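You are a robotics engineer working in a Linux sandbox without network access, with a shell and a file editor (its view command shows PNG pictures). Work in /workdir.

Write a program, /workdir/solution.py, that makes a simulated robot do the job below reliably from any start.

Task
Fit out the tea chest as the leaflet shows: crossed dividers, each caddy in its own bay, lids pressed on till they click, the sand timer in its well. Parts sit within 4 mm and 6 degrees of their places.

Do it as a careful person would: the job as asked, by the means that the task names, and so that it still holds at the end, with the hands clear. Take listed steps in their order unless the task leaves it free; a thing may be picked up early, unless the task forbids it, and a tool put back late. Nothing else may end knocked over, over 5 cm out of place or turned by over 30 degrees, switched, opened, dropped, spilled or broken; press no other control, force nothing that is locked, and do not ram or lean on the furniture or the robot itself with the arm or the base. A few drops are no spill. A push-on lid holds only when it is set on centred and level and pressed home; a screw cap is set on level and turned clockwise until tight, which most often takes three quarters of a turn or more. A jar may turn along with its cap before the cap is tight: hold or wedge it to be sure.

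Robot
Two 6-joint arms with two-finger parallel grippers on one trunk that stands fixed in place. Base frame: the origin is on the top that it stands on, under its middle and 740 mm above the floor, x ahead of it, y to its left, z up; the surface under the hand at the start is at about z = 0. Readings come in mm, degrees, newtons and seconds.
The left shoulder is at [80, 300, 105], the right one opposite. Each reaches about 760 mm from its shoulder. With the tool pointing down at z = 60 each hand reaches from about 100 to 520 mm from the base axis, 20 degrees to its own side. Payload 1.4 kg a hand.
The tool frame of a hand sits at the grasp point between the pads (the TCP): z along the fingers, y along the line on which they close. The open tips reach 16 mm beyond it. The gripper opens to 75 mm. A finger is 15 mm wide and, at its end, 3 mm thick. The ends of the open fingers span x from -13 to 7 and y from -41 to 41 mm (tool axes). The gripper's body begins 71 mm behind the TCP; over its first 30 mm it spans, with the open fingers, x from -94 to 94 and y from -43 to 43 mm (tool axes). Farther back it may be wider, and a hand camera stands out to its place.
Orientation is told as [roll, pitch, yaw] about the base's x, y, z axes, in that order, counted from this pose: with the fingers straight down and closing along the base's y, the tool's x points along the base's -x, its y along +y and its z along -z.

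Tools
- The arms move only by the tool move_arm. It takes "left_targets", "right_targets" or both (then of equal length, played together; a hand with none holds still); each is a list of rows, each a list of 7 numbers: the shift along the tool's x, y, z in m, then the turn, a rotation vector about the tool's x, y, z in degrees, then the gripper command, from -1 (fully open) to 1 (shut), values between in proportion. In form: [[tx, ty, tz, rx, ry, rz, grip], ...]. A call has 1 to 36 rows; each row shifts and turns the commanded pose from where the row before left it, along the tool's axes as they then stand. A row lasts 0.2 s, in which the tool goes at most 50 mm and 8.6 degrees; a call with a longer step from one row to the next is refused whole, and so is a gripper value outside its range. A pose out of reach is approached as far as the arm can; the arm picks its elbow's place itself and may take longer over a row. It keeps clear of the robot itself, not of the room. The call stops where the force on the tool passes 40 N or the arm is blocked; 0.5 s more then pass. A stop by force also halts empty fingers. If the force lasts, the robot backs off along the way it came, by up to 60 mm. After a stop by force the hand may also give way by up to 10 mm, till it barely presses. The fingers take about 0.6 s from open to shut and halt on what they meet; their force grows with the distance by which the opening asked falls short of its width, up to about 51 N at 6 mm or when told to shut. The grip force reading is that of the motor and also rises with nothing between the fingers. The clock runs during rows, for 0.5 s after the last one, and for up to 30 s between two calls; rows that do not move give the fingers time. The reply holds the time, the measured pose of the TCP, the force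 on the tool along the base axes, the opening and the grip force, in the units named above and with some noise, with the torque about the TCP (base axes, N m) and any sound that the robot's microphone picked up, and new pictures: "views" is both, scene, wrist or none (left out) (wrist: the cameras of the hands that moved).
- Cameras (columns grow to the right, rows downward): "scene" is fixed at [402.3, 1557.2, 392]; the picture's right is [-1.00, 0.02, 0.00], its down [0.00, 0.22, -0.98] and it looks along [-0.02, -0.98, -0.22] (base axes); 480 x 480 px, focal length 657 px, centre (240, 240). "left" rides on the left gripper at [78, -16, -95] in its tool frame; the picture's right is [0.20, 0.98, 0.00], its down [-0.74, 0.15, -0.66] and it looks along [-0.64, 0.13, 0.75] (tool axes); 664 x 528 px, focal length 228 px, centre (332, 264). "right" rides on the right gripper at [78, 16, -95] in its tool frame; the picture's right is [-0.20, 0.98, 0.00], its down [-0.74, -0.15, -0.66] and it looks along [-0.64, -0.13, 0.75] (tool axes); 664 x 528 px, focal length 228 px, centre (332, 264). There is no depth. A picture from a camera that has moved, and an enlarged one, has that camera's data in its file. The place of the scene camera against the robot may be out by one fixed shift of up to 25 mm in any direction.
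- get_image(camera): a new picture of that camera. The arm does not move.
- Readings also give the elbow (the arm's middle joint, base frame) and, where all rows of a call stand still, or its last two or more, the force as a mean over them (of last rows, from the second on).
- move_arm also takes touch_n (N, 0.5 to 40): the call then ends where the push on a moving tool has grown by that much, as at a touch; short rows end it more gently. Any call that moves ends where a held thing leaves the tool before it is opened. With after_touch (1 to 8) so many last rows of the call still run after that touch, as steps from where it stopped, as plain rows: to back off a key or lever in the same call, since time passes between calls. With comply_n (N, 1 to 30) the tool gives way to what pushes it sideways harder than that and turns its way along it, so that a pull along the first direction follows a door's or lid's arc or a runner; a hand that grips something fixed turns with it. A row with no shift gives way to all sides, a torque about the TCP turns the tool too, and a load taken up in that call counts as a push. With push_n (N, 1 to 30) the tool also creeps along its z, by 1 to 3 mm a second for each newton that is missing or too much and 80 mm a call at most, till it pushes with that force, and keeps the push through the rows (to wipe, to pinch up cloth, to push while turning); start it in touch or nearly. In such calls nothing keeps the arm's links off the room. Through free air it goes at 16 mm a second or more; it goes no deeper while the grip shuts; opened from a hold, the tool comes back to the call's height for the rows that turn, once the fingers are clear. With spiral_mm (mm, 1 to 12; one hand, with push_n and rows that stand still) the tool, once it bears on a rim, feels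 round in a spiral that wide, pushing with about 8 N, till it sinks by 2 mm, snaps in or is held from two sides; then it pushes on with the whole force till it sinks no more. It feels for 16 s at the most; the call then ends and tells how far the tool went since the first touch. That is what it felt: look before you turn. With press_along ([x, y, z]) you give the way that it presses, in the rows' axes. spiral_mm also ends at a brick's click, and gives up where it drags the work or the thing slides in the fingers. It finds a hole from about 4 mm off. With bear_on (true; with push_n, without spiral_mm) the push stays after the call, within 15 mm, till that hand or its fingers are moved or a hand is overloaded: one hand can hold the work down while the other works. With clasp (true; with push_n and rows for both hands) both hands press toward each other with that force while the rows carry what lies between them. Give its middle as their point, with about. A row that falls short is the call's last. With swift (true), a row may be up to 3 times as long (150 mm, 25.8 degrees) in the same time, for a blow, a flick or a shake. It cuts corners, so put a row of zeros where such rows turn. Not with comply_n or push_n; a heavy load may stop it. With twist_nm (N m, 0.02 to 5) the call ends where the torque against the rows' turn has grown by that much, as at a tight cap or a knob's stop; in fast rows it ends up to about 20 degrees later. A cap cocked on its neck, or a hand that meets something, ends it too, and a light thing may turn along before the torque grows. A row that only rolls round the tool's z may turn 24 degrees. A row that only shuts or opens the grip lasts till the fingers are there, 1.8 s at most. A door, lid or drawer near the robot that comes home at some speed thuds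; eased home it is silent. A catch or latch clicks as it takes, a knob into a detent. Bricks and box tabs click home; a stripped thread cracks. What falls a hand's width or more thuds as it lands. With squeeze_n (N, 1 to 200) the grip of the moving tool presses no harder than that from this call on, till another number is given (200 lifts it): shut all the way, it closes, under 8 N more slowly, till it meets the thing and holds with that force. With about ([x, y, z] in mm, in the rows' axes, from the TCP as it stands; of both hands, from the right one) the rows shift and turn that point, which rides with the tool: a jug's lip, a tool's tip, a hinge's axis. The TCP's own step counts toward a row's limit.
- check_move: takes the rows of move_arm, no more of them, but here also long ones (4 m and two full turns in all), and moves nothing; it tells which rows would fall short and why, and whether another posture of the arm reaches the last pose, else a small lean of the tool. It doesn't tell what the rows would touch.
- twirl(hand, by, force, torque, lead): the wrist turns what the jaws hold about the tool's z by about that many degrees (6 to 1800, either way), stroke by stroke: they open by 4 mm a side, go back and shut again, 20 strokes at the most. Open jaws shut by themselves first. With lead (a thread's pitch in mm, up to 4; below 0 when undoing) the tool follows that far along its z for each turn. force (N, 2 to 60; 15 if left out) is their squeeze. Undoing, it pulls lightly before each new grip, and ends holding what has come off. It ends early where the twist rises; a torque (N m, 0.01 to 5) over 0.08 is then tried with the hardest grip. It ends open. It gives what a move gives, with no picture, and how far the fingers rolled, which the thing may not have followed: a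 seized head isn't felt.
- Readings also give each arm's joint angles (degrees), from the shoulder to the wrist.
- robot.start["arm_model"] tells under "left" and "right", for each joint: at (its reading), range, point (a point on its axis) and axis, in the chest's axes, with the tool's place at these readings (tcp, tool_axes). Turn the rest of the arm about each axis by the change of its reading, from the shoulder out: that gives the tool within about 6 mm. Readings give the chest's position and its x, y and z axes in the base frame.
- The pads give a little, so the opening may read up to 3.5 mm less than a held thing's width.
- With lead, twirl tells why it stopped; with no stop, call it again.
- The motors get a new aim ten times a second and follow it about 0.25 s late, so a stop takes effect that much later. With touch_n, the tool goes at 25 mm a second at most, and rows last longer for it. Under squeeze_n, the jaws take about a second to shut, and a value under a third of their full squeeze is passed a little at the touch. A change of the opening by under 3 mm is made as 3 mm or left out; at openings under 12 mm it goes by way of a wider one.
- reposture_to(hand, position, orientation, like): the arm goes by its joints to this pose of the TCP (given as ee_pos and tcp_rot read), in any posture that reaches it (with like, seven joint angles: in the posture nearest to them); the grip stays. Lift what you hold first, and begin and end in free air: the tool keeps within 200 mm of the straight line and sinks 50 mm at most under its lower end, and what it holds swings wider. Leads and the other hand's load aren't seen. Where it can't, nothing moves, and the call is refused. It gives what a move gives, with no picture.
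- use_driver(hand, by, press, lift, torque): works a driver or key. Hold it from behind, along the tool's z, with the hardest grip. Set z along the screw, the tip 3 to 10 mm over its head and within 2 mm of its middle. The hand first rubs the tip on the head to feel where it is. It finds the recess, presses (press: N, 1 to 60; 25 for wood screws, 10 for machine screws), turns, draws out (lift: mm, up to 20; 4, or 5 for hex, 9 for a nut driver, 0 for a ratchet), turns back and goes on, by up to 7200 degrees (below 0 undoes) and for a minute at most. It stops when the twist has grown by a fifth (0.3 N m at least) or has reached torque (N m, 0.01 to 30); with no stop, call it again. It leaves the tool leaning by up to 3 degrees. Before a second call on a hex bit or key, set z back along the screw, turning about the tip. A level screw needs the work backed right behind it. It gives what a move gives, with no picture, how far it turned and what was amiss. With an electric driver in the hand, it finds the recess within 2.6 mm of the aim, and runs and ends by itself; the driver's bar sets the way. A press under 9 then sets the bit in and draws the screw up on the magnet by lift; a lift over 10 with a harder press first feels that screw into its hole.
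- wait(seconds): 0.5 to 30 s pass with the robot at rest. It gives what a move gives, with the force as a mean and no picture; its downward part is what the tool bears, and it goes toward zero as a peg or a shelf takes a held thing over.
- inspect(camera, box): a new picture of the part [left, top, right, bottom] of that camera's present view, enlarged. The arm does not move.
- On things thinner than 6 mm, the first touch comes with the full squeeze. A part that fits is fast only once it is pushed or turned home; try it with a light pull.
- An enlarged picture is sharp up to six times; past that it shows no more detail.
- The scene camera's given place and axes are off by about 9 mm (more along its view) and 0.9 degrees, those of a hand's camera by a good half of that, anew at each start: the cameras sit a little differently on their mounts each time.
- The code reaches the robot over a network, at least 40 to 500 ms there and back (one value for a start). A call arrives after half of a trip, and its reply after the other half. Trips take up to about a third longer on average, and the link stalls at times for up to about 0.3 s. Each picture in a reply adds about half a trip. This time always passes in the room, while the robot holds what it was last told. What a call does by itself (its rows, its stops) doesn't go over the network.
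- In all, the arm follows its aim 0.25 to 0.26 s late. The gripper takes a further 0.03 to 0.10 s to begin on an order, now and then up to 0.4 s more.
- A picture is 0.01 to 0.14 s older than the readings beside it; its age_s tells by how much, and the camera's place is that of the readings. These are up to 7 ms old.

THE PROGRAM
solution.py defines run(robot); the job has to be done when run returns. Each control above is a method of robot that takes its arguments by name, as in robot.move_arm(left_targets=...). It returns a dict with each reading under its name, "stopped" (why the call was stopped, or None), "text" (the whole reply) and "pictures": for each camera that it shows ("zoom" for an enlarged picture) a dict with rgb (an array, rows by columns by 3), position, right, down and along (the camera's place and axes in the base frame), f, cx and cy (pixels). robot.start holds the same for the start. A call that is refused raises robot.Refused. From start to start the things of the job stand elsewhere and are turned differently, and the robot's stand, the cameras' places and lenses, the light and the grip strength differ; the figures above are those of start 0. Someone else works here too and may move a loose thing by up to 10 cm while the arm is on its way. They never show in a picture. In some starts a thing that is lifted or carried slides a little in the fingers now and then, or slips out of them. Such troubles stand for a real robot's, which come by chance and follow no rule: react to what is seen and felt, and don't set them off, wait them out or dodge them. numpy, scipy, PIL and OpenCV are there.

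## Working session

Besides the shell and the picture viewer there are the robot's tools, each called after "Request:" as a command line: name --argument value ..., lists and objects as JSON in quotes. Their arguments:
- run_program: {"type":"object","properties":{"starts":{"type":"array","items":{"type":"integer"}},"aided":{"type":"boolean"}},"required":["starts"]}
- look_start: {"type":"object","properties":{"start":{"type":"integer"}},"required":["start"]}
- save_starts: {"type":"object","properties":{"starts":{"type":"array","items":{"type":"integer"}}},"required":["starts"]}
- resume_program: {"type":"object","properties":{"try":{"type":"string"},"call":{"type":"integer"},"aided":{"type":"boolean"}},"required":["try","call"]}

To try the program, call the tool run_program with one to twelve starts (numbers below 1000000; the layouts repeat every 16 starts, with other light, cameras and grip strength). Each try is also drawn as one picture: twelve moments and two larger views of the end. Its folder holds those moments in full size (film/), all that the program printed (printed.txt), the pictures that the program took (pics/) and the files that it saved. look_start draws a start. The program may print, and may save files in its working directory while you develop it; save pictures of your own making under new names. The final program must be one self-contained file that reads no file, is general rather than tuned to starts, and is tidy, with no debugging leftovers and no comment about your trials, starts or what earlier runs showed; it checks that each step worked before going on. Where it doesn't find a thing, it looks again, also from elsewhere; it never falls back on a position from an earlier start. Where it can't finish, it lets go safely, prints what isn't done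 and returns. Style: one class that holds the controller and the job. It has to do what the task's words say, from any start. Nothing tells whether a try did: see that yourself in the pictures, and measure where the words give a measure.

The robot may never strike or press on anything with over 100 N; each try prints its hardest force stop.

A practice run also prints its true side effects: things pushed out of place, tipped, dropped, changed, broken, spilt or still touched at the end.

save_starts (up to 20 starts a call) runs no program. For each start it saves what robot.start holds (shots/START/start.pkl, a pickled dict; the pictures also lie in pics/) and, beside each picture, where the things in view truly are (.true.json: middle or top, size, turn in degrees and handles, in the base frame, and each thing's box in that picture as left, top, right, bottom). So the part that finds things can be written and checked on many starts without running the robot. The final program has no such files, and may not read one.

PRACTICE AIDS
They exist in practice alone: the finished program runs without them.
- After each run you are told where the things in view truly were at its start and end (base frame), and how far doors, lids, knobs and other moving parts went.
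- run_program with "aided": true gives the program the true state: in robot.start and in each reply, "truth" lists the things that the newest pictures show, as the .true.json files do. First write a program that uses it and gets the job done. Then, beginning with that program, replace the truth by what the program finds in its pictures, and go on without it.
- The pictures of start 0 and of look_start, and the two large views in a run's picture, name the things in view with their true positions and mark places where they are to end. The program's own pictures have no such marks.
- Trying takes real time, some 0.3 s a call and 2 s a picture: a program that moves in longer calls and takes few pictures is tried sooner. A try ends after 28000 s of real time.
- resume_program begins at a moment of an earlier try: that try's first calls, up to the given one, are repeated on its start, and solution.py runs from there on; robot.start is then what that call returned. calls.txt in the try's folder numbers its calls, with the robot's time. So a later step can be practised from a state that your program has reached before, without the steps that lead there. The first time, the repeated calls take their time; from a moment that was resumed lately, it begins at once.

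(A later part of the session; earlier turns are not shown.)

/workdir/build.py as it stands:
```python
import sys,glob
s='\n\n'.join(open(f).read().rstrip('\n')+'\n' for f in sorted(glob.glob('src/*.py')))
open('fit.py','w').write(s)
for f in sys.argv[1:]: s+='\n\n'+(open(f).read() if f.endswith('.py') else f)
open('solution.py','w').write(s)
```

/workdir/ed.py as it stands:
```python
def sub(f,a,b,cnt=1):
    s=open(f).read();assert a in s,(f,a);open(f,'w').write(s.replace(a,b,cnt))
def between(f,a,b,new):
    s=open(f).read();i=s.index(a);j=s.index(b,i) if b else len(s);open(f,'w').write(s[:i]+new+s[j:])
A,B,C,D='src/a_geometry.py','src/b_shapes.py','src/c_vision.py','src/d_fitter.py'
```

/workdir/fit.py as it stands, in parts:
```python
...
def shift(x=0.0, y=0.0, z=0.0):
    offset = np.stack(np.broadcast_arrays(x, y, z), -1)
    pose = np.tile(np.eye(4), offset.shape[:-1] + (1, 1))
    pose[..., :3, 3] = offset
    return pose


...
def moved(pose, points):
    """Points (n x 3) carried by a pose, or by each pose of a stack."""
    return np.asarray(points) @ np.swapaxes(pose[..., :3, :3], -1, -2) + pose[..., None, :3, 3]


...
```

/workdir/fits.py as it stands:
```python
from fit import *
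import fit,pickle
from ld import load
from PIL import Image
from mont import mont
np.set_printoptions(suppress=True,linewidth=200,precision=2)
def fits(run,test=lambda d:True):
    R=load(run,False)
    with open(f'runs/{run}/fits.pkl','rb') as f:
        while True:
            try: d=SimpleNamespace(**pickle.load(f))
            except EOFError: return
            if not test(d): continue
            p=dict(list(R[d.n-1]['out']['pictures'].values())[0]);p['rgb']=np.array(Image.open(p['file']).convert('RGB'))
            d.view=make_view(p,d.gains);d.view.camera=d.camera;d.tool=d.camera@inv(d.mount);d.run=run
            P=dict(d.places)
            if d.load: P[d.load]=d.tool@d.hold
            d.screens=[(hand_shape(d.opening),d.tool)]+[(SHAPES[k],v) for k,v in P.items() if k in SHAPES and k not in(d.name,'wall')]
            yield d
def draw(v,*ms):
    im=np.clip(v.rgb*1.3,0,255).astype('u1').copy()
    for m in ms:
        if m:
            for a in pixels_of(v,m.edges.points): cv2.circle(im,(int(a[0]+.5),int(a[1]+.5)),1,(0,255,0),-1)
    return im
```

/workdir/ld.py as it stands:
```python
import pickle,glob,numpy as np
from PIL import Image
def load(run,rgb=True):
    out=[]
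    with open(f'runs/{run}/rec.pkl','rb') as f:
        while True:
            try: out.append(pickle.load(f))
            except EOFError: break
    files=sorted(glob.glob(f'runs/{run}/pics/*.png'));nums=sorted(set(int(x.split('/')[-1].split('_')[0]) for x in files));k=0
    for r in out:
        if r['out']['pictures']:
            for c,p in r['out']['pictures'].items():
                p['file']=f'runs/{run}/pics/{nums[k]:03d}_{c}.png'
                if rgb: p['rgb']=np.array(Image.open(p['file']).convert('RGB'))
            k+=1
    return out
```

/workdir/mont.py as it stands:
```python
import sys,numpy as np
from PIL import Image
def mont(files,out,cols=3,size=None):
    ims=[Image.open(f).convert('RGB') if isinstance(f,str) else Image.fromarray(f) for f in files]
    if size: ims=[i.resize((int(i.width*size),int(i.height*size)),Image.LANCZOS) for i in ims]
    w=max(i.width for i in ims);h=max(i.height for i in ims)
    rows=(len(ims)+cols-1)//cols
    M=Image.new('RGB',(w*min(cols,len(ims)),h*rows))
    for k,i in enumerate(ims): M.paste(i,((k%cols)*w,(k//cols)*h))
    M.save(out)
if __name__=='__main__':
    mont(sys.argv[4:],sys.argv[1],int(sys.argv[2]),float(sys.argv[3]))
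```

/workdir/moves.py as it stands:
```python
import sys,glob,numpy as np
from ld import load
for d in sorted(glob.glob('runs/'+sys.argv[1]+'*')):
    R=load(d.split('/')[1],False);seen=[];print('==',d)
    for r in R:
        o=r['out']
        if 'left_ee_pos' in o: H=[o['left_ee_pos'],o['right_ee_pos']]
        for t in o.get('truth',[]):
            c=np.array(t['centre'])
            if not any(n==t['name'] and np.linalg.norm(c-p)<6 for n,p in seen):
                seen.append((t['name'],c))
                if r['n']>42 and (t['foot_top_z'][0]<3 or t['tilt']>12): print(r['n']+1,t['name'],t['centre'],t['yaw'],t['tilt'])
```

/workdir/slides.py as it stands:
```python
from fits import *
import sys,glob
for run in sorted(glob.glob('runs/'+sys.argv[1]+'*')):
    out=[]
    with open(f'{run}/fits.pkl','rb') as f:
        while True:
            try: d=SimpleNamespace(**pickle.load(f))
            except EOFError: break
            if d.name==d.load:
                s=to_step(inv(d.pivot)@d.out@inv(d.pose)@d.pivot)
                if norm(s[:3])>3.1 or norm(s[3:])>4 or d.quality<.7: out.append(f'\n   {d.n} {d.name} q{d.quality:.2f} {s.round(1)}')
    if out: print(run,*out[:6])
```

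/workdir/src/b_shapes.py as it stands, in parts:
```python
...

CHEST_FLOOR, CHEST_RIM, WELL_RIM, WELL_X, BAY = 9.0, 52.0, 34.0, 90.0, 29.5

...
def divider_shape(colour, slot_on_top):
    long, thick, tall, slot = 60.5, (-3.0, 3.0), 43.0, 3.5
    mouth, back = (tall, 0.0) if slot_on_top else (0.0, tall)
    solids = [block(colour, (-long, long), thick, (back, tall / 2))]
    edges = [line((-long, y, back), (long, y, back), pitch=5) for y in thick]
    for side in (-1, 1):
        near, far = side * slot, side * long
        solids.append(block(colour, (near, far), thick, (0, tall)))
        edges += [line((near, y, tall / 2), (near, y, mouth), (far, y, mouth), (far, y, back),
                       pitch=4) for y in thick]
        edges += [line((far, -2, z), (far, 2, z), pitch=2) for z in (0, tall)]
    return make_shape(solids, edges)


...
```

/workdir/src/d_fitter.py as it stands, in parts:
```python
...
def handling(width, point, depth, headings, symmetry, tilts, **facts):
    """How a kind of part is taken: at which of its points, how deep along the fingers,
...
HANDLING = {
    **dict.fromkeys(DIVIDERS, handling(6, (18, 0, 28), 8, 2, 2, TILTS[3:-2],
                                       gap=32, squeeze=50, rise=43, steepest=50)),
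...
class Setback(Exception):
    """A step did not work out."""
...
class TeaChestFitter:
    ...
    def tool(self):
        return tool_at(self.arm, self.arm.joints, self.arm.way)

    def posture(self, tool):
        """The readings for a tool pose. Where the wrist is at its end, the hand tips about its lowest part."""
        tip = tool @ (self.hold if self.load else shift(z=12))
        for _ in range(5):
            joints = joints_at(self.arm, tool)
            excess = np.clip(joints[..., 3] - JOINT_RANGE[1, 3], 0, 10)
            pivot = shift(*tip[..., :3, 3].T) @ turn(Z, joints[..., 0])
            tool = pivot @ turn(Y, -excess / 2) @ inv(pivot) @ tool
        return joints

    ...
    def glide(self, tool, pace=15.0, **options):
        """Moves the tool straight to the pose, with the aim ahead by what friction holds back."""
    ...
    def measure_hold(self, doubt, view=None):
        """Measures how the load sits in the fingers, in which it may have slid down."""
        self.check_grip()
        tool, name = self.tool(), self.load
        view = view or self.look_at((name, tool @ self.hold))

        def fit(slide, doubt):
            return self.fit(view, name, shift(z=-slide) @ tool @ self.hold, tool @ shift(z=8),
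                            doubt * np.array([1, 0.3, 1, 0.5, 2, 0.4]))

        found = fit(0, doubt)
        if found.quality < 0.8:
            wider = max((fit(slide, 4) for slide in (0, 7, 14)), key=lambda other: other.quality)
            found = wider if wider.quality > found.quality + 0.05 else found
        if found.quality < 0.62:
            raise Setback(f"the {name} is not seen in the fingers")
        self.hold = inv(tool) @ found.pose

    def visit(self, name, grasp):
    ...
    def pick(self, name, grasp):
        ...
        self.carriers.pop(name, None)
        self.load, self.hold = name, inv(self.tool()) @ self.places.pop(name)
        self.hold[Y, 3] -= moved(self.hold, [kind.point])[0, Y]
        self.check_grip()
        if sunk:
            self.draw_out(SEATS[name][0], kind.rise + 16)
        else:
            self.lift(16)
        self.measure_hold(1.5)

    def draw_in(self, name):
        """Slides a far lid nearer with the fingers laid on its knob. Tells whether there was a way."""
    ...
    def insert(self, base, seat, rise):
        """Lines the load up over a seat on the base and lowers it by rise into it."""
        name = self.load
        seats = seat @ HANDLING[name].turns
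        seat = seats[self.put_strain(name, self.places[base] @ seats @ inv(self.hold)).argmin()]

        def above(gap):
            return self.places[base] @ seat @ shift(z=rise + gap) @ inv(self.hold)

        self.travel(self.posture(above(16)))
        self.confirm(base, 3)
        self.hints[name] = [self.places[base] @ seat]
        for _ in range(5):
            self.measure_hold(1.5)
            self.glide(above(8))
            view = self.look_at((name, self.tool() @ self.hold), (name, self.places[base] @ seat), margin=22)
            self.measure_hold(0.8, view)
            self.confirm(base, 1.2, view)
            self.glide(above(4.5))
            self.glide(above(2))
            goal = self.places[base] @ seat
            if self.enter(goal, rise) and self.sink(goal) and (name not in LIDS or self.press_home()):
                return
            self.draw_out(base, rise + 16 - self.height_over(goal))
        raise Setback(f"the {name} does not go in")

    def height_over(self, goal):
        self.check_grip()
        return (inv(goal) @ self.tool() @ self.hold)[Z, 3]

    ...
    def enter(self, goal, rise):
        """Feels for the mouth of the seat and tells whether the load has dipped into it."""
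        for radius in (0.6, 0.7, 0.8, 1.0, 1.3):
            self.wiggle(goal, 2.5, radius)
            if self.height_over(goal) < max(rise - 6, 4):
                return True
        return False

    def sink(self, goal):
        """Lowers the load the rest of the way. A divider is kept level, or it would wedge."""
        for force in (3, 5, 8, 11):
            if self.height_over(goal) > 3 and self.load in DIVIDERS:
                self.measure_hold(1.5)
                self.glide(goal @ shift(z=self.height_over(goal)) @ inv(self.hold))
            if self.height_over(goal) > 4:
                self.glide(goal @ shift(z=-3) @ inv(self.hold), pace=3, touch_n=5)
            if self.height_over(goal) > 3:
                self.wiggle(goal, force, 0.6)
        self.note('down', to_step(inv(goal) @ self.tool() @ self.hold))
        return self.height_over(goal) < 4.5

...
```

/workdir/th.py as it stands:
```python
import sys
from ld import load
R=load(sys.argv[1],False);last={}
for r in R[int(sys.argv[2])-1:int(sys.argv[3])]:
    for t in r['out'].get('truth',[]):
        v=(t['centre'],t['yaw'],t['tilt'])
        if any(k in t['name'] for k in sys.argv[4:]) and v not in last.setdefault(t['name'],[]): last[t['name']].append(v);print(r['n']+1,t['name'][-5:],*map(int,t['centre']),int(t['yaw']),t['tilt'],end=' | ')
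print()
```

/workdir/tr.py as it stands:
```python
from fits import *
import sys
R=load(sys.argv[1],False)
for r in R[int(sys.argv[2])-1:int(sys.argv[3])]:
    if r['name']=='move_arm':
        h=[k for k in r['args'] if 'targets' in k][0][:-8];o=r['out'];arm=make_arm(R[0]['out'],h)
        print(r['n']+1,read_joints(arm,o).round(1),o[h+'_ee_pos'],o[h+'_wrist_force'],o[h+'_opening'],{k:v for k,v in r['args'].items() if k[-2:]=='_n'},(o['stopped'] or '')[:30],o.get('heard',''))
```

Request:
run_program --starts '[10,11,96,102,104,111]' --aided true

```text
start 10: the program ran to its end; ended at 706 s after 412 calls; force stops 0; side effects: none; picture: runs/026_start10/film.png
truly, at the start (base frame, mm): tea chest middle [272.0, -340.0, 26.0], turned 105.0 degrees; pale divider middle [203.0, -53.0, 30.0], turned 31.0 degrees; dark divider middle [230.0, -98.0, 30.0], turned 31.0 degrees; tea caddy middle [444.0, -237.0, 37.0], turned -126.0 degrees; tea caddy middle [357.0, -110.0, 37.0], turned 136.0 degrees; tea caddy middle [391.0, -496.0, 37.0], turned -83.0 degrees; tea caddy middle [522.0, -403.0, 37.0], turned 20.0 degrees; sand timer middle [483.0, -181.0, 39.0], turned 156.0 degrees; caddy lid middle [80.0, -92.0, 14.0], turned 16.0 degrees; caddy lid middle [245.0, 110.0, 14.0], turned 105.0 degrees; caddy lid middle [-1.0, 156.0, 14.0], turned 153.0 degrees; caddy lid middle [316.0, -11.0, 14.0], turned -59.0 degrees; leaflet middle [622.0, -73.0, 133.0], turned -43.0 degrees; divider stand middle [216.0, -75.0, 10.0], turned -59.0 degrees
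truly, at the end (base frame, mm): tea chest middle [272.0, -340.0, 26.0], turned 105.0 degrees; pale divider middle [277.0, -362.0, 31.0], turned -75.0 degrees; dark divider middle [277.0, -362.0, 31.0], turned 15.0 degrees; tea caddy middle [255.0, -398.0, 46.0], turned 106.0 degrees; tea caddy middle [241.0, -341.0, 46.0], turned 105.0 degrees; tea caddy middle [315.0, -382.0, 46.0], turned 104.0 degrees; tea caddy middle [298.0, -325.0, 46.0], turned 102.0 degrees; sand timer middle [253.0, -275.0, 48.0], turned 125.0 degrees; caddy lid middle [255.0, -398.0, 90.0], turned -83.0 degrees; caddy lid middle [315.0, -382.0, 90.0], turned 26.0 degrees; caddy lid middle [298.0, -325.0, 90.0], turned 21.0 degrees; caddy lid middle [241.0, -341.0, 90.0], turned -122.0 degrees; divider stand middle [216.0, -75.0, 10.0], turned -59.0 degrees

start 11: the program ran to its end; ended at 813 s after 556 calls; force stops 0; side effects: none; picture: runs/026_start11/film.png
truly, at the start (base frame, mm): tea chest middle [378.0, 146.0, 26.0], turned -41.0 degrees; pale divider middle [408.0, 411.0, 30.0], turned -29.0 degrees; dark divider middle [383.0, 365.0, 30.0], turned -29.0 degrees; tea caddy middle [329.0, -18.0, 37.0], turned 42.0 degrees; tea caddy middle [241.0, 55.0, 37.0], turned 33.0 degrees; tea caddy middle [257.0, 303.0, 37.0], turned 86.0 degrees; tea caddy middle [159.0, -7.0, 37.0], turned -75.0 degrees; sand timer middle [119.0, 166.0, 39.0], turned -125.0 degrees; caddy lid middle [778.0, 351.0, 14.0], turned -19.0 degrees; caddy lid middle [567.0, 313.0, 14.0], turned 87.0 degrees; caddy lid middle [592.0, 578.0, 14.0], turned 123.0 degrees; caddy lid middle [672.0, 515.0, 14.0], turned 39.0 degrees; divider stand middle [396.0, 388.0, 10.0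], turned -119.0 degrees; leaflet middle [538.0, -46.0, 133.0], turned -135.0 degrees
truly, at the end (base frame, mm): tea chest middle [378.0, 146.0, 26.0], turned -41.0 degrees; pale divider middle [361.0, 160.0, 31.0], turned -41.0 degrees; dark divider middle [361.0, 161.0, 31.0], turned 49.0 degrees; tea caddy middle [357.0, 201.0, 46.0], turned -41.0 degrees; tea caddy middle [402.0, 163.0, 46.0], turned -40.0 degrees; tea caddy middle [319.0, 159.0, 46.0], turned -42.0 degrees; tea caddy middle [363.0, 118.0, 46.0], turned -43.0 degrees; sand timer middle [429.0, 101.0, 48.0], turned -129.0 degrees; caddy lid middle [402.0, 163.0, 90.0], turned -33.0 degrees; caddy lid middle [357.0, 201.0, 90.0], turned 75.0 degrees; caddy lid middle [319.0, 159.0, 90.0], turned 76.0 degrees; caddy lid middle [363.0, 118.0, 90.0], turned -13.0 degrees; divider stand middle [397.0, 390.0, 10.0], turned -119.0 degrees; leaflet middle [538.0, -46.0, 133.0], turned -135.0 degrees

start 96: the program ran to its end; ended at 695 s after 499 calls; force stops 0; side effects: none; picture: runs/026_start96/film.png
truly, at the start (base frame, mm): tea chest middle [379.0, 189.0, 26.0], turned -127.0 degrees; pale divider middle [559.0, 328.0, 30.0], turned -56.0 degrees; dark divider middle [516.0, 299.0, 30.0], turned -56.0 degrees; tea caddy middle [247.0, 308.0, 37.0], turned -170.0 degrees; tea caddy middle [174.0, 206.0, 37.0], turned 58.0 degrees; tea caddy middle [267.0, -2.0, 37.0], turned -145.0 degrees; tea caddy middle [213.0, 93.0, 37.0], turned 163.0 degrees; sand timer middle [136.0, -17.0, 39.0], turned 28.0 degrees; caddy lid middle [349.0, 409.0, 14.0], turned -52.0 degrees; caddy lid middle [642.0, 593.0, 14.0], turned 68.0 degrees; caddy lid middle [486.0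, 459.0, 14.0], turned 160.0 degrees; caddy lid middle [465.0, 578.0, 14.0], turned -58.0 degrees; divider stand middle [537.0, 314.0, 10.0], turned -146.0 degrees; leaflet middle [603.0, 70.0, 133.0], turned -124.0 degrees
truly, at the end (base frame, mm): tea chest middle [380.0, 189.0, 26.0], turned -127.0 degrees; pale divider middle [393.0, 207.0, 31.0], turned 53.0 degrees; dark divider middle [393.0, 207.0, 31.0], turned -37.0 degrees; tea caddy middle [435.0, 213.0, 46.0], turned -126.0 degrees; tea caddy middle [399.0, 166.0, 46.0], turned -126.0 degrees; tea caddy middle [385.0, 248.0, 46.0], turned -126.0 degrees; tea caddy middle [351.0, 200.0, 46.0], turned -125.0 degrees; sand timer middle [338.0, 135.0, 48.0], turned 69.0 degrees; caddy lid middle [435.0, 213.0, 90.0], turned -79.0 degrees; caddy lid middle [351.0, 200.0, 90.0], turned 21.0 degrees; caddy lid middle [399.0, 166.0, 90.0], turned 117.0 degrees; caddy lid middle [385.0, 248.0, 90.0], turned -99.0 degrees; divider stand middle [538.0, 314.0, 10.0], turned -145.0 degrees

start 102: the program ran to its end; ended at 644 s after 408 calls; force stops 0; side effects: none; picture: runs/026_start102/film.png
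truly, at the start (base frame, mm): tea chest middle [384.0, 168.0, 26.0], turned -42.0 degrees; pale divider middle [494.0, 353.0, 30.0], turned -29.0 degrees; dark divider middle [469.0, 308.0, 30.0], turned -29.0 degrees; tea caddy middle [182.0, 40.0, 37.0], turned 45.0 degrees; tea caddy middle [244.0, -39.0, 37.0], turned 124.0 degrees; tea caddy middle [271.0, 58.0, 37.0], turned -29.0 degrees; tea caddy middle [109.0, -46.0, 37.0], turned -35.0 degrees; sand timer middle [241.0, 225.0, 39.0], turned -172.0 degrees; caddy lid middle [188.0, 274.0, 14.0], turned -113.0 degrees; caddy lid middle [582.0, 403.0, 14.0], turned 175.0 degrees; caddy lid middle [311.0, 427.0, 14.0], turned 10.0 degrees; caddy lid middle [529.0, 536.0, 14.0], turned -176.0 degrees; divider stand middle [482.0, 331.0, 10.0], turned -119.0 degrees; leaflet middle [590.0, 68.0, 133.0], turned -136.0 degrees
truly, at the end (base frame, mm): tea chest middle [384.0, 168.0, 26.0], turned -42.0 degrees; pale divider middle [367.0, 183.0, 31.0], turned -42.0 degrees; dark divider middle [367.0, 183.0, 31.0], turned 48.0 degrees; tea caddy middle [364.0, 226.0, 46.0], turned -41.0 degrees; tea caddy middle [409.0, 183.0, 46.0], turned -42.0 degrees; tea caddy middle [326.0, 182.0, 46.0], turned -39.0 degrees; tea caddy middle [369.0, 142.0, 46.0], turned -43.0 degrees; sand timer middle [436.0, 122.0, 48.0], turned 155.0 degrees; caddy lid middle [364.0, 226.0, 90.0], turned -158.0 degrees; caddy lid middle [326.0, 182.0, 90.0], turned 138.0 degrees; caddy lid middle [409.0, 183.0, 90.0], turned -27.0 degrees; caddy lid middle [369.0, 142.0, 90.0], turned 134.0 degrees; divider stand middle [482.0, 332.0, 10.0], turned -118.0 degrees

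start 104: the program ran to its end; ended at 756 s after 446 calls; force stops 0; side effects: none; picture: runs/026_start104/film.png
truly, at the start (base frame, mm): tea chest middle [320.0, 77.0, 26.0], turned 27.0 degrees; pale divider middle [433.0, 306.0, 30.0], turned -54.0 degrees; dark divider middle [391.0, 275.0, 30.0], turned -54.0 degrees; tea caddy middle [93.0, 134.0, 37.0], turned 86.0 degrees; tea caddy middle [140.0, -55.0, 37.0], turned -83.0 degrees; tea caddy middle [204.0, 227.0, 37.0], turned 141.0 degrees; tea caddy middle [137.0, -186.0, 37.0], turned -77.0 degrees; sand timer middle [63.0, -151.0, 39.0], turned 109.0 degrees; caddy lid middle [607.0, 406.0, 14.0], turned 84.0 degrees; caddy lid middle [556.0, 326.0, 14.0], turned 121.0 degrees; caddy lid middle [483.0, 428.0, 14.0], turned -90.0 degrees; caddy lid middle [510.0, 201.0, 14.0], turned 51.0 degrees; divider stand middle [412.0, 290.0, 10.0], turned -144.0 degrees; leaflet middle [516.0, -45.0, 133.0], turned -134.0 degrees
truly, at the end (base frame, mm): tea chest middle [320.0, 77.0, 26.0], turned 27.0 degrees; pale divider middle [300.0, 67.0, 31.0], turned 26.0 degrees; dark divider middle [300.0, 67.0, 31.0], turned -63.0 degrees; tea caddy middle [258.0, 81.0, 46.0], turned 26.0 degrees; tea caddy middle [312.0, 108.0, 46.0], turned 26.0 degrees; tea caddy middle [287.0, 29.0, 46.0], turned 27.0 degrees; tea caddy middle [340.0, 52.0, 46.0], turned 27.0 degrees; sand timer middle [380.0, 108.0, 48.0], turned 163.0 degrees; caddy lid middle [340.0, 52.0, 90.0], turned 26.0 degrees; caddy lid middle [312.0, 108.0, 90.0], turned 85.0 degrees; caddy lid middle [287.0, 29.0, 90.0], turned -153.0 degrees; caddy lid middle [258.0, 81.0, 90.0], turned 16.0 degrees; divider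 stand middle [412.0, 290.0, 10.0], turned -144.0 degrees; leaflet middle [516.0, -45.0, 133.0], turned -134.0 degrees

start 111: the program ran to its end; ended at 694 s after 483 calls; force stops 0; side effects: none; picture: runs/026_start111/film.png
truly, at the start (base frame, mm): tea chest middle [373.0, -133.0, 26.0], turned -45.0 degrees; pale divider middle [166.0, -13.0, 30.0], turned 74.0 degrees; dark divider middle [216.0, -27.0, 30.0], turned 74.0 degrees; tea caddy middle [533.0, -222.0, 37.0], turned -176.0 degrees; tea caddy middle [330.0, -275.0, 37.0], turned 5.0 degrees; tea caddy middle [435.0, -304.0, 37.0], turned -117.0 degrees; tea caddy middle [597.0, -350.0, 37.0], turned 97.0 degrees; sand timer middle [722.0, -389.0, 39.0], turned -122.0 degrees; caddy lid middle [186.0, -203.0, 14.0], turned 31.0 degrees; caddy lid middle [245.0, 107.0, 14.0], turned -83.0 degrees; caddy lid middle [337.0, 61.0, 14.0], turned -168.0 degrees; caddy lid middle [11.0, 123.0, 14.0], turned 51.0 degrees; leaflet middle [558.0, 88.0, 133.0], turned -41.0 degrees; divider stand middle [191.0, -20.0, 10.0], turned -16.0 degrees
truly, at the end (base frame, mm): tea chest middle [373.0, -133.0, 26.0], turned -45.0 degrees; pale divider middle [357.0, -117.0, 31.0], turned -45.0 degrees; dark divider middle [357.0, -117.0, 31.0], turned 45.0 degrees; tea caddy middle [357.0, -76.0, 46.0], turned -46.0 degrees; tea caddy middle [398.0, -117.0, 46.0], turned -46.0 degrees; tea caddy middle [315.0, -118.0, 46.0], turned -45.0 degrees; tea caddy middle [358.0, -158.0, 46.0], turned -48.0 degrees; sand timer middle [420.0, -180.0, 48.0], turned -95.0 degrees; caddy lid middle [357.0, -76.0, 90.0], turned 55.0 degrees; caddy lid middle [315.0, -118.0, 90.0],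 turned -119.0 degrees; caddy lid middle [398.0, -117.0, 90.0], turned 168.0 degrees; caddy lid middle [358.0, -158.0, 90.0], turned -46.0 degrees; divider stand middle [191.0, -20.0, 10.0], turned -16.0 degrees; leaflet middle [558.0, 88.0, 133.0], turned -41.0 degrees
```

```bash
cd /workdir && cat > wig <<'E'
#!/bin/bash
for d in runs/$1*; do echo -n "${d:5} "; awk '/ plan /{printf "| %s ",substr($4,1,2)} /wiggle/{gsub(/[][]/," ");printf "%.0f ",$7}' $d/log.txt; echo; done
E
chmod +x wig; ./wig 026; ./lg 026 'TROUBLE|CRASH|REPLY' 150; python slides.py 026; python moves.py 026; df -h . | tail -1; du -sh runs
```

```text
026_start10 | pa 42 37 | da 42 41 40 39 37 | gr 41 37 | ye 40 35 | bl 39 35 | re 41 36 | li 4 1 | li 3 1 | li 4 1 | li 1 | sa 22 18 
026_start102 | pa 36 | da 38 32 | bl 39 32 | re 36 | ye 38 29 | gr 37 29 | li 1 | li 1 | li 2 | li 3 0 | sa 21 14 
026_start104 | pa 39 32 | da 42 42 42 41 42 43 42 41 42 39 37 31 | gr | re 37 30 | bl 38 30 | ye 35 | gr 38 30 | li 2 | li 2 | li 2 | li 1 | sa 15 
026_start11 | pa 43 42 42 44 42 43 43 42 42 42 38 29 | da 43 43 41 32 | re 38 29 | ye 38 30 | bl 38 32 | gr 38 30 | li 2 | li | li 2 | li | li | li 2 | li | li 2 | sa 20 13 
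026_start111 | pa 42 42 42 41 41 41 39 33 | da 43 42 38 30 | bl 38 32 | re 37 | gr 38 29 | ye | ye 38 31 | li 1 | li 2 | li | li 2 | li 2 | sa | sa 20 11 
026_start96 | pa 40 38 36 | da 43 42 42 42 42 45 38 35 18 15 -1 | da 43 42 42 42 41 41 34 | bl 39 29 | ye 38 33 | re 38 30 | gr 39 30 | li 3 | li 1 | li 3 0 | li | li 3 | sa 19 12 
== runs/026_start10
== runs/026_start102
== runs/026_start104
[164 32s] REPLY stopped in row 4 (left hand): the held thing left the tool; the commanded pose is now the measured one {}
[165 32s] TROUBLE Missing('the green caddy is not where it was')
== runs/026_start11
[185 35s] TROUBLE Missing('the green caddy is not where it was')
[397 52s] REPLY stopped in row 15 (left hand): the held thing left the tool; the commanded pose is now the measured one {'heard': 'thud'}
[398 52s] TROUBLE Missing('the lid 4 is not where it was')
[422 56s] REPLY stopped in row 22 (left hand): the held thing left the tool; the commanded pose is now the measured one {}
[423 56s] TROUBLE Missing('the lid 4 is not where it was')
== runs/026_start111
[365 47s] TROUBLE Missing('the lid 1 is not where it was')
== runs/026_start96
[137 29s] TROUBLE Setback('the dark divider is not seen in the fingers')
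runs/026_start102 
   77 pale divider q0.43 [-0.1 -0.8  1.4 -0.1 -0.1  0.1] 
   77 pale divider q0.77 [  1.5  -0.7   7.2  -0.4 -21.2   0. ] 
   77 pale divider q0.78 [  0.1  -0.6   1.5  -0.4 -19.6  -0.2] 
   77 pale divider q0.90 [  4.1   0.3  -0.4   0.  -18.5  -0.5]
runs/026_start104 
   190 red caddy q0.44 [-0.5  0.3  0.2  0.3  0.6 -0.1] 
   190 red caddy q0.49 [ 1.4 -0.2  2.3 -1.2 -3.1  0.2] 
   190 red caddy q0.86 [ 2.5  0.3  9.3  0.3  0.1 -0. ]
runs/026_start11 
   132 dark divider q0.78 [ 0.1 -0.1  2.2 -0.3 -5.8 -0.3] 
   132 dark divider q0.91 [ 0.6 -0.1  2.3 -0.1 -7.  -0.2] 
   132 dark divider q0.91 [ 0.5  0.  -4.4 -0.1 -7.  -0.1] 
   132 dark divider q0.91 [  0.5   0.2 -10.7   0.   -6.9  -0.2]
runs/026_start111 
   89 pale divider q0.96 [-0.1 -0.1  0.3  0.1 -4.   0.1] 
   189 red caddy q0.92 [-0.5 -0.  -0.1 -1.   8.1  0.3] 
   447 sand timer q0.80 [-6.4 -0.1 -4.1 -1.   0.6  0.9] 
   447 sand timer q0.65 [-4.6  0.4 -2.5 -0.5 -1.6  0.5]
runs/026_start96 
   129 dark divider q0.91 [ 1.2 -0.1 -0.2 -0.3  4.9 -0.2] 
   133 dark divider q0.53 [-0.6  0.1  0.3 -0.4  1.1  1. ] 
   133 dark divider q0.73 [-1.2  0.1 -1.3 -0.1 16.3 -0.2] 
   133 dark divider q0.72 [-2.4 -2.   0.8 -4.7 -2.3  2. ] 
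   133 dark divider q0.72 [ 0.3 -2.   2.2 -4.6 -4.9  2.1] 
   137 dark divider q0.40 [ 1.  -0.5  0.8 -0.7 -5.5 -0.5]
== runs/026_start10
== runs/026_start102
75 pale divider [368.0, 181.0, 71.0] -42.0 21
== runs/026_start104
164 tea caddy [162.0, -57.0, 37.0] -84.0 0
== runs/026_start11
182 tea caddy [192.0, 97.0, 37.0] 34.0 0
183 tea caddy [185.0, 102.0, 37.0] 34.0 0
347 caddy lid [483.0, 500.0, 14.0] 126.0 0
397 caddy lid [607.0, 420.0, 25.0] 111.0 92
398 caddy lid [639.0, 427.0, 14.0] 28.0 1
422 caddy lid [501.0, 319.0, 14.0] 15.0 0
473 caddy lid [684.0, 347.0, 14.0] -19.0 0
495 caddy lid [543.0, 298.0, 14.0] -23.0 0
== runs/026_start111
256 tea caddy [439.0, -318.0, 37.0] 17.0 0
363 caddy lid [264.0, -226.0, 14.0] 26.0 0
452 sand timer [443.0, -340.0, 39.0] -116.0 0
== runs/026_start96
131 dark divider [392.0, 208.0, 57.0] -36.0 15
138 dark divider [509.0, 305.0, 62.0] -55.0 20
436 caddy lid [383.0, 502.0, 14.0] 73.0 0
/dev/vda        252G  4.2G   78G   6% /
2.6G	runs
```

```bash
cd /workdir && ./rng 026_start96 112 146 | cut -c1-90; python th.py 026_start96 112 146 dark
```

```text
[114] wiggle 2.50 [-0.36 0.02 42.67 0.02 -0.02 0.18]
[115] wiggle 2.50 [-0.4 -0.28 42.26 -0.08 0.21 0.05]
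[116] wiggle 2.50 [ 0.15 0.75 42.34 0.09 0.05 0.23]
[117] wiggle 2.50 [ 0.04 0.63 42.15 0.12 0.03 -0.29]
[118] wiggle 2.50 [ 0.26 -0.7 42.32 0.13 -0.09 -0.2 ]
[120] fit chest q0.97 c0.99 sh0.69 [1.2 0.9 0.4 0.1 0. 0. ]
[121] fit dark divider q0.81 c0.36 sh0.66 [-1.2 0.1 -0.5 0.2 -3.8 0.2]
[123] fit dark divider q0.80 c0.33 sh0.66 [-0. 0. 0.1 0. -0. 0. ]
[123] fit chest q1.00 c0.96 sh0.60 [ 1.2 0.5 -0.1 -0.2 0.1 -0.2]
[126] wiggle 2.50 [-1.54 0.69 44.86 0.24 0.36 -0.38]
[127] wiggle 2.50 [ 2.51 -0.11 37.64 0.3 -0.49 -0.6 ]
[128] wiggle 2.50 [ 1.31 1.09 35.37 0.18 -0.3 0.16]
[129] fit dark divider q0.91 c0.34 sh0.61 [ 1.2 -0.1 -0.2 -0.3 4.9 -0.2]
[132] wiggle 3 [ 0.73 -0.28 18.22 -0.23 0.16 -0.27]
[133] fit dark divider q0.53 c0.33 sh0.41 [-0.6 0.1 0.3 -0.4 1.1 1. ]
[133] fit dark divider q0.73 c0.44 sh0.52 [-1.2 0.1 -1.3 -0.1 16.3 -0.2]
[133] fit dark divider q0.72 c0.32 sh0.37 [-2.4 -2. 0.8 -4.7 -2.3 2. ]
[133] fit dark divider q0.72 c0.28 sh0.32 [ 0.3 -2. 2.2 -4.6 -4.9 2.1]
[136] wiggle 5 [ 2.11 0.22 15.25 -0.32 -0.08 -0.17]
[137] fit dark divider q0.40 c0.05 sh0.30 [ 1. -0.5 0.8 -0.7 -5.5 -0.5]
[137] fit dark divider q0.45 c0.20 sh0.30 [ 3.1 0.1 1. -3.3 -7.6 1.3]
[137] fit dark divider q0.41 c0.13 sh0.30 [ 0.2 -0.2 0.8 -2.3 0.4 0.2]
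[137] fit dark divider q0.49 c0.04 sh0.22 [ 0.1 -0.2 0.2 -0.6 -4.7 -1. ]
[137] TROUBLE Setback('the dark divider is not seen in the fingers')
[139] fit stand q0.71 c0.92 sh0.76 [1.4 0.4 0.5 0.3 0.1 0.2]
[140] fit stand q0.77 c0.92 sh0.76 [0.9 0.5 0.8 0.3 0. 0.3]
[141] fit dark divider q0.49 c0.22 sh0.66 [ 0.4 0.1 -0.3 -0.5 0.4 1.1]
[141] fit dark divider q0.74 c0.33 sh0.75 [ 1.2 -0.1 -4.4 0.4 19.3 -0.5]
[141] fit dark divider q0.59 c0.27 sh0.67 [-0.5 0. -0.8 -1.1 12.2 2.1]
[141] fit dark divider q0.41 c0.03 sh0.46 [ 4.9 -0.2 -1.3 -1.3 -5.6 -0.5]
[143] fit dark divider q0.96 c0.38 sh0.67 [-0. 0. 0.2 -0.2 -0.9 0.5]
[143] fit stand q0.89 c0.95 sh0.72 [ 0.4 0.9 0.2 0.3 0.3 -0.1]
[146] wiggle 2.50 [ 0.45 -0.57 -0.54 -0.17 0.19 -0.23]
[146] down [ 0.45 -0.57 -0.54 -0.17 0.19 -0.23]
112 vider 392 209 78 -36 0 | 113 vider 394 208 76 -36 0 | 114 vider 392 209 72 -36 0 | 115 vider 392 209 73 -36 0 | 116 vider 393 208 73 -36 0 | 117 vider 393 209 72 -37 0 | 118 vider 393 208 72 -37 0 | 119 vider 391 209 88 -37 1 | 122 vider 392 208 81 -36 4 | 124 vider 391 209 77 -36 4 | 126 vider 390 210 76 -37 4 | 127 vider 393 207 69 -37 4 | 128 vider 392 207 67 -36 5 | 130 vider 391 209 69 -36 3 | 131 vider 392 208 57 -36 15 | 132 vider 392 208 56 -37 16 | 134 vider 390 209 62 -37 10 | 135 vider 391 208 55 -37 17 | 136 vider 391 208 54 -37 18 | 137 vider 391 208 55 -37 18 | 138 vider 509 305 62 -55 20 | 141 vider 510 304 62 -55 20 | 142 vider 516 299 47 -56 0 | 143 vider 516 299 47 -56 1 | 144 vider 517 300 46 -55 0 | 145 vider 516 300 44 -55 0 | 146 vider 517 300 30 -56 0 | 
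```

```bash
cd /workdir && python mont.py v/a.png 2 1 runs/026_start96/o0111.jpg runs/026_start96/o0123.jpg runs/026_start96/o0129.jpg runs/026_start96/o0133.jpg || ls runs/026_start96/o01[0-3]*
```

```text
(no output)
```

View /workdir/v/a.png

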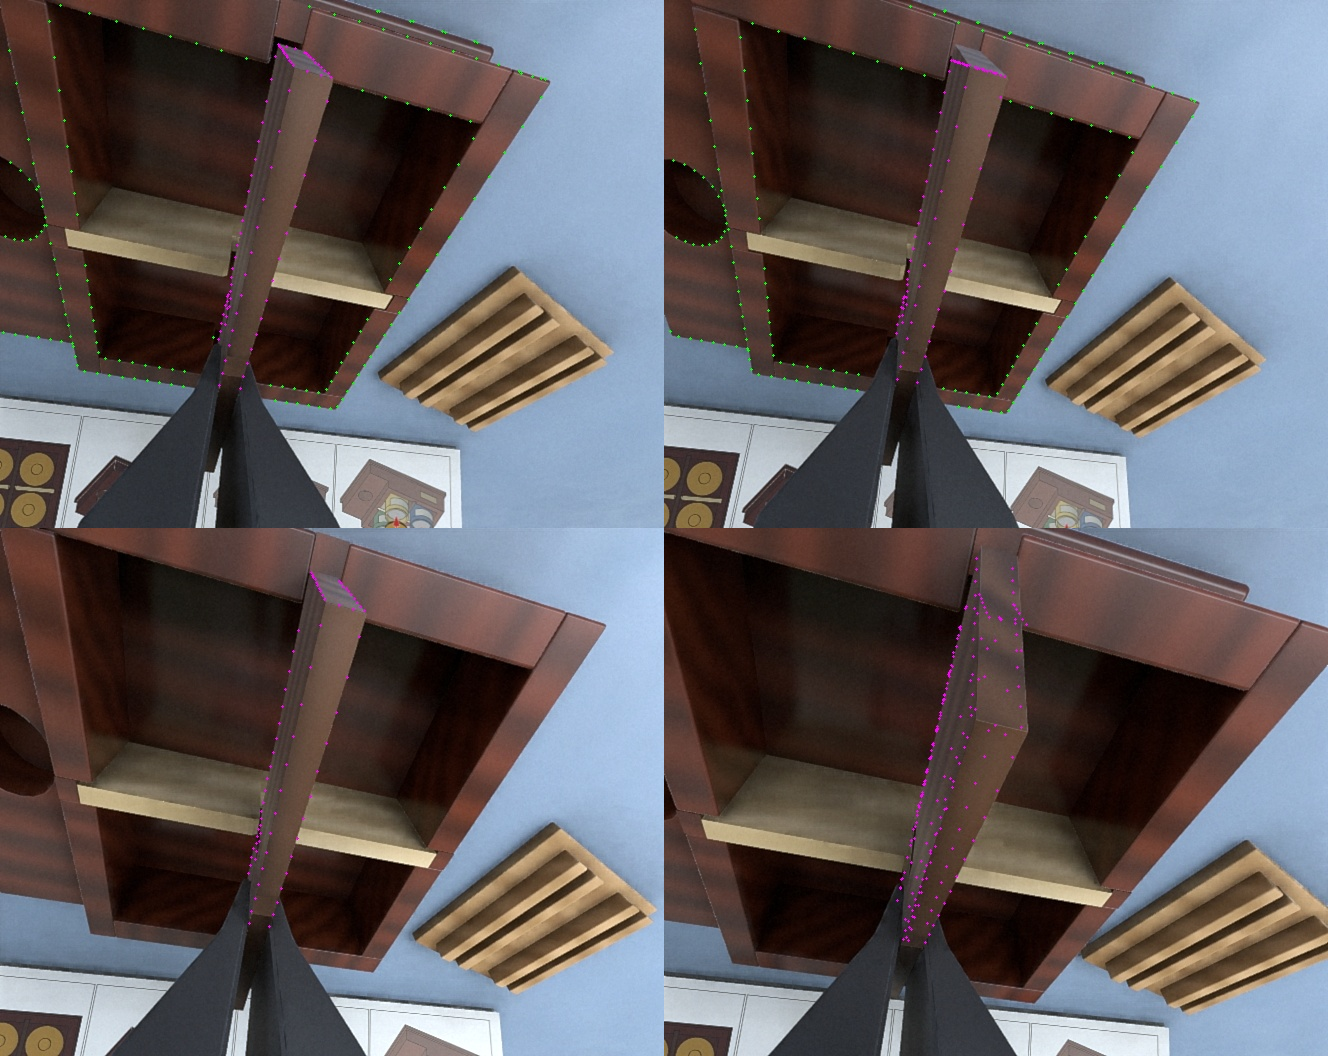

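```bash
cd /workdir && cat > dv.py <<'E'
from fits import *
import sys,glob,re
for run in sorted(glob.glob('runs/'+sys.argv[1]+'*')):
    F=[]
    with open(f'{run}/fits.pkl','rb') as f:
        while True:
            try: F.append(SimpleNamespace(**pickle.load(f)))
            except EOFError: break
    W=[]
    for l in open(run+'/log.txt'):
        if ' label ' in l: break
        n=int(l[1:].split()[0]) if l[0]=='[' else 0
        if ' plan ' in l: W=[];t=l.split()[-1]
        if 'wiggle' in l or ' down ' in l:
            d=[d for d in F if d.n<=n][-1];s=np.sign(inv(d.hold)[0,3]);v=np.array(l.split('[')[2].strip(']\n').split(),float)*(s,s,1,s,s,1);W.append(v)
            if ' down ' in l and v[2]<4.5:
                W=np.array(W);I=W[W[:,2]<37];print(run[5:],d.arm,d.load[:4],'t'+t,'n',(W[:,2]>37).sum(),I.mean(0)[[0,1,5]])
E
python dv.py '02[456]'
```

```text
024_start1 left pale t15 n 1 [ 0.4   0.58 -0.13]
024_start1 left dark t8 n 2 [0.42 0.16 0.12]
024_start2 left pale t22 n 0 [ 0.19  0.23 -0.33]
024_start2 left dark t8 n 1 [-0.25  0.48 -0.15]
024_start3 right pale t15 n 2 [-0.42 -0.04 -0.09]
024_start3 right dark t8 n 16 [ 0.65 -0.49 -0.02]
024_start4 left pale t15 n 1 [ 0.71  0.13 -0.12]
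024_start4 left dark t8 n 1 [0.27 0.52 0.18]
024_start5 left pale t15 n 1 [-0.65 -0.4  -0.18]
024_start5 left dark t8 n 3 [ 0.07  0.03 -0.09]
024_start7 left pale t15 n 7 [ 0.76  0.04 -0.29]
024_start7 left dark t15 n 2 [-0.16 -0.87  0.06]
025_start10 right pale t15 n 9 [ 0.19  0.34 -0.04]
025_start10 right pale t22 n 1 [0.33 0.03 0.05]
025_start10 right dark t8 n 10 [0.5  0.25 0.03]
025_start11 left pale t15 n 3 [ 0.52  0.16 -0.11]
025_start11 left dark t8 n 1 [-0.66 -0.61 -0.23]
025_start12 right pale t15 n 1 [1.34 0.07 0.43]
025_start12 right dark t8 n 0 [ 0.87  0.49 -0.04]
025_start13 right pale t15 n 1 [-0.29  1.21  0.23]
025_start13 right dark t8 n 1 [0.41 0.   0.21]
025_start14 left pale t22 n 1 [ 0.6  -0.36 -0.02]
025_start14 left dark t15 n 1 [ 0.28 -0.04 -0.08]
025_start9 left pale t15 n 1 [-0.44 -0.17 -0.21]
025_start9 left dark t8 n 2 [0.24 0.52 0.1 ]
026_start10 right pale t15 n 1 [ 0.32  0.27 -0.2 ]
026_start10 right dark t8 n 4 [ 0.44  0.01 -0.11]
026_start102 left pale t15 n 0 [-0.61 -0.78  0.04]
026_start102 left dark t8 n 1 [-0.43  0.1   0.05]
026_start104 left pale t15 n 1 [ 0.08 -0.57 -0.04]
026_start104 left dark t8 n 11 [ 0.37  0.01 -0.12]
026_start11 left pale t15 n 11 [ 0.16  0.09 -0.23]
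026_start11 left dark t8 n 3 [ 0.01 -0.27  0.07]
026_start111 right pale t15 n 7 [-0.18  1.03 -0.11]
026_start111 right dark t8 n 3 [ 0.2  -1.2  -0.22]
026_start96 left pale t30 n 2 [1.47 0.39 0.09]
026_start96 left dark t8 n 7 [ 1.01 -0.02 -0.15]
026_start96 left dark t8 n 6 [ 0.48  0.18 -0.2 ]
```

```bash
cd /workdir && python - <<'E'
from ed import *
sub(D,"handling(6, (18, 0, 28)","handling(6, (19, 0, 28)")
sub(D,'''        if found.quality < 0.62:
            raise Setback(f"the {name} is not seen in the fingers")
        self.hold = inv(tool) @ found.pose
''','''        if found.quality > 0.62:
            self.hold = inv(tool) @ found.pose
        return found.quality > 0.62
''')
sub(D,'"""Measures how the load sits in the fingers, in which it may have slid down."""','"""Measures how the load sits in the fingers, where it may have slid. Tells whether it is seen."""')
sub(D,'''        for _ in range(5):
            self.measure_hold(1.5)
            self.glide(above(8))
''','''        for _ in range(7):
            if not self.measure_hold(1.5):
                raise Setback(f"the {name} is not seen in the fingers")
            self.glide(above(8))
''')
sub(D,'''            self.measure_hold(1.5)
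            self.glide(shift(z=8) @ pose @ inv(self.hold))
''','''            if self.measure_hold(1.5):
                self.glide(shift(z=8) @ pose @ inv(self.hold))
''')
sub(D,'''                self.measure_hold(1.5)
                self.glide(goal @ shift(z=self.height_over(goal)) @ inv(self.hold))
''','''                seen = self.measure_hold(1.5)
                ends = moved(inv(goal) @ self.tool() @ self.hold, [(-DIVIDER_END, 0, 0), (DIVIDER_END, 0, 0)])
                if not seen or ends[:, Z].max() > rise - 2.5:
                    return False
                self.glide(goal @ shift(z=self.height_over(goal)) @ inv(self.hold))
''')
sub(D,"def sink(self, goal):","def sink(self, goal, rise):")
sub(D,"self.sink(goal)","self.sink(goal, rise)")
sub(D,"for radius in (0.6, 0.7, 0.8, 1.0, 1.3):","for radius in (0.6, 0.8, 1.1, 1.4):")
sub(B,"CHEST_FLOOR, CHEST_RIM, WELL_RIM, WELL_X, BAY = 9.0, 52.0, 34.0, 90.0, 29.5","CHEST_FLOOR, CHEST_RIM, WELL_RIM, WELL_X, BAY, DIVIDER_END = 9.0, 52.0, 34.0, 90.0, 29.5, 60.5")
sub(B,"long, thick, tall, slot = 60.5,","long, thick, tall, slot = DIVIDER_END,")
E
./rng 026_start11 176 186 | cut -c1-90;  python th.py 026_start11 176 186 "tea caddy"; ./rng 026_start111 445 452 | cut -c1-90; python th.py 026_start111 440 455 timer; python tr.py 026_start104 162 164
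```

```text
[176] wiggle 2.50 [-0.02 0.71 37.7 -0.06 0.03 -0.11]
[177] wiggle 2.50 [ 1.2 -2.72 29.29 -0.19 0.05 0.2 ]
[178] down [ 0.2 -2.27 -0.4 -0.33 -0.07 0.41]
[181] fit chest q0.95 c0.82 sh0.74 [ 0.2 0.2 -0. 0. -0. -0. ]
[181] fit red caddy q0.95 c0.58 sh0.75 [-0.5 0.9 -0.1 0. 0.2 -0. ]
[181] sits red caddy [-0.5 -1.54 -0.51 0. 0. 0.41]
[184] fit green caddy q0.13 c0.05 sh1.00 [-0.1 1.5 0.3 -0. -0. -0. ]
[185] fit green caddy q0.15 c0.04 sh1.00 [ 0.1 -0.5 2.1 -0.1 -0. -0. ]
[185] TROUBLE Missing('the green caddy is not where it was')
176 caddy 357 203 84 -41 0 | 176 caddy 241 55 37 33 0 | 176 caddy 257 303 37 86 0 | 176 caddy 159 -7 37 -75 0 | 177 caddy 357 202 76 -40 0 | 178 caddy 356 202 46 -40 0 | 182 caddy 192 97 37 34 0 | 183 caddy 185 102 37 34 0 | 
[445] closed 27.60 [ 1.63 0.36 0.9 -0.03 0.01 0.16]
[447] fit sand timer q0.79 c0.75 sh0.79 [-0.5 0.2 -0.5 -0.9 0.3 0.8]
[447] fit sand timer q0.80 c0.75 sh0.76 [-0.6 0. -0.3 -1. 0.6 1. ]
[447] fit sand timer q0.80 c0.75 sh0.76 [-6.4 -0.1 -4.1 -1. 0.6 0.9]
[447] fit sand timer q0.65 c0.07 sh0.84 [-4.6 0.4 -2.5 -0.5 -1.6 0.5]
[448] rest [ 440.1 -339.9] 4.96
[450] fit sand timer q0.81 c0.78 sh0.76 [-0.1 -0.1 0.2 -0.1 0.3 0.1]
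440 timer 722 -389 39 -122 0 | 445 timer 722 -389 39 -122 1 | 446 timer 721 -389 54 -122 1 | 447 timer 721 -389 53 -122 1 | 449 timer 436 -340 51 -116 1 | 450 timer 437 -340 51 -116 1 | 451 timer 438 -339 45 -115 0 | 452 timer 443 -340 39 -116 0 | 
162 [-78.   16.1  93.4  54.   -1.2  -1.9] [134.9, -62.4, 90.6] [0.0, -0.3, -1.2] 48.5 {}  
164 [-77.9  15.8  81.1  65.8  -1.2  -2. ] [135.8, -63.9, 146.6] [-0.3, 1.3, -1.3] 29.0 {} stopped in row 4 (left hand):  
```

```bash
cd /workdir && python build.py dev.py && rm -rf src_ctx4 && cp -r src src_ctx4 && rm -rf runs/00* runs/01[0-5]*
```

```text
(no output)
```

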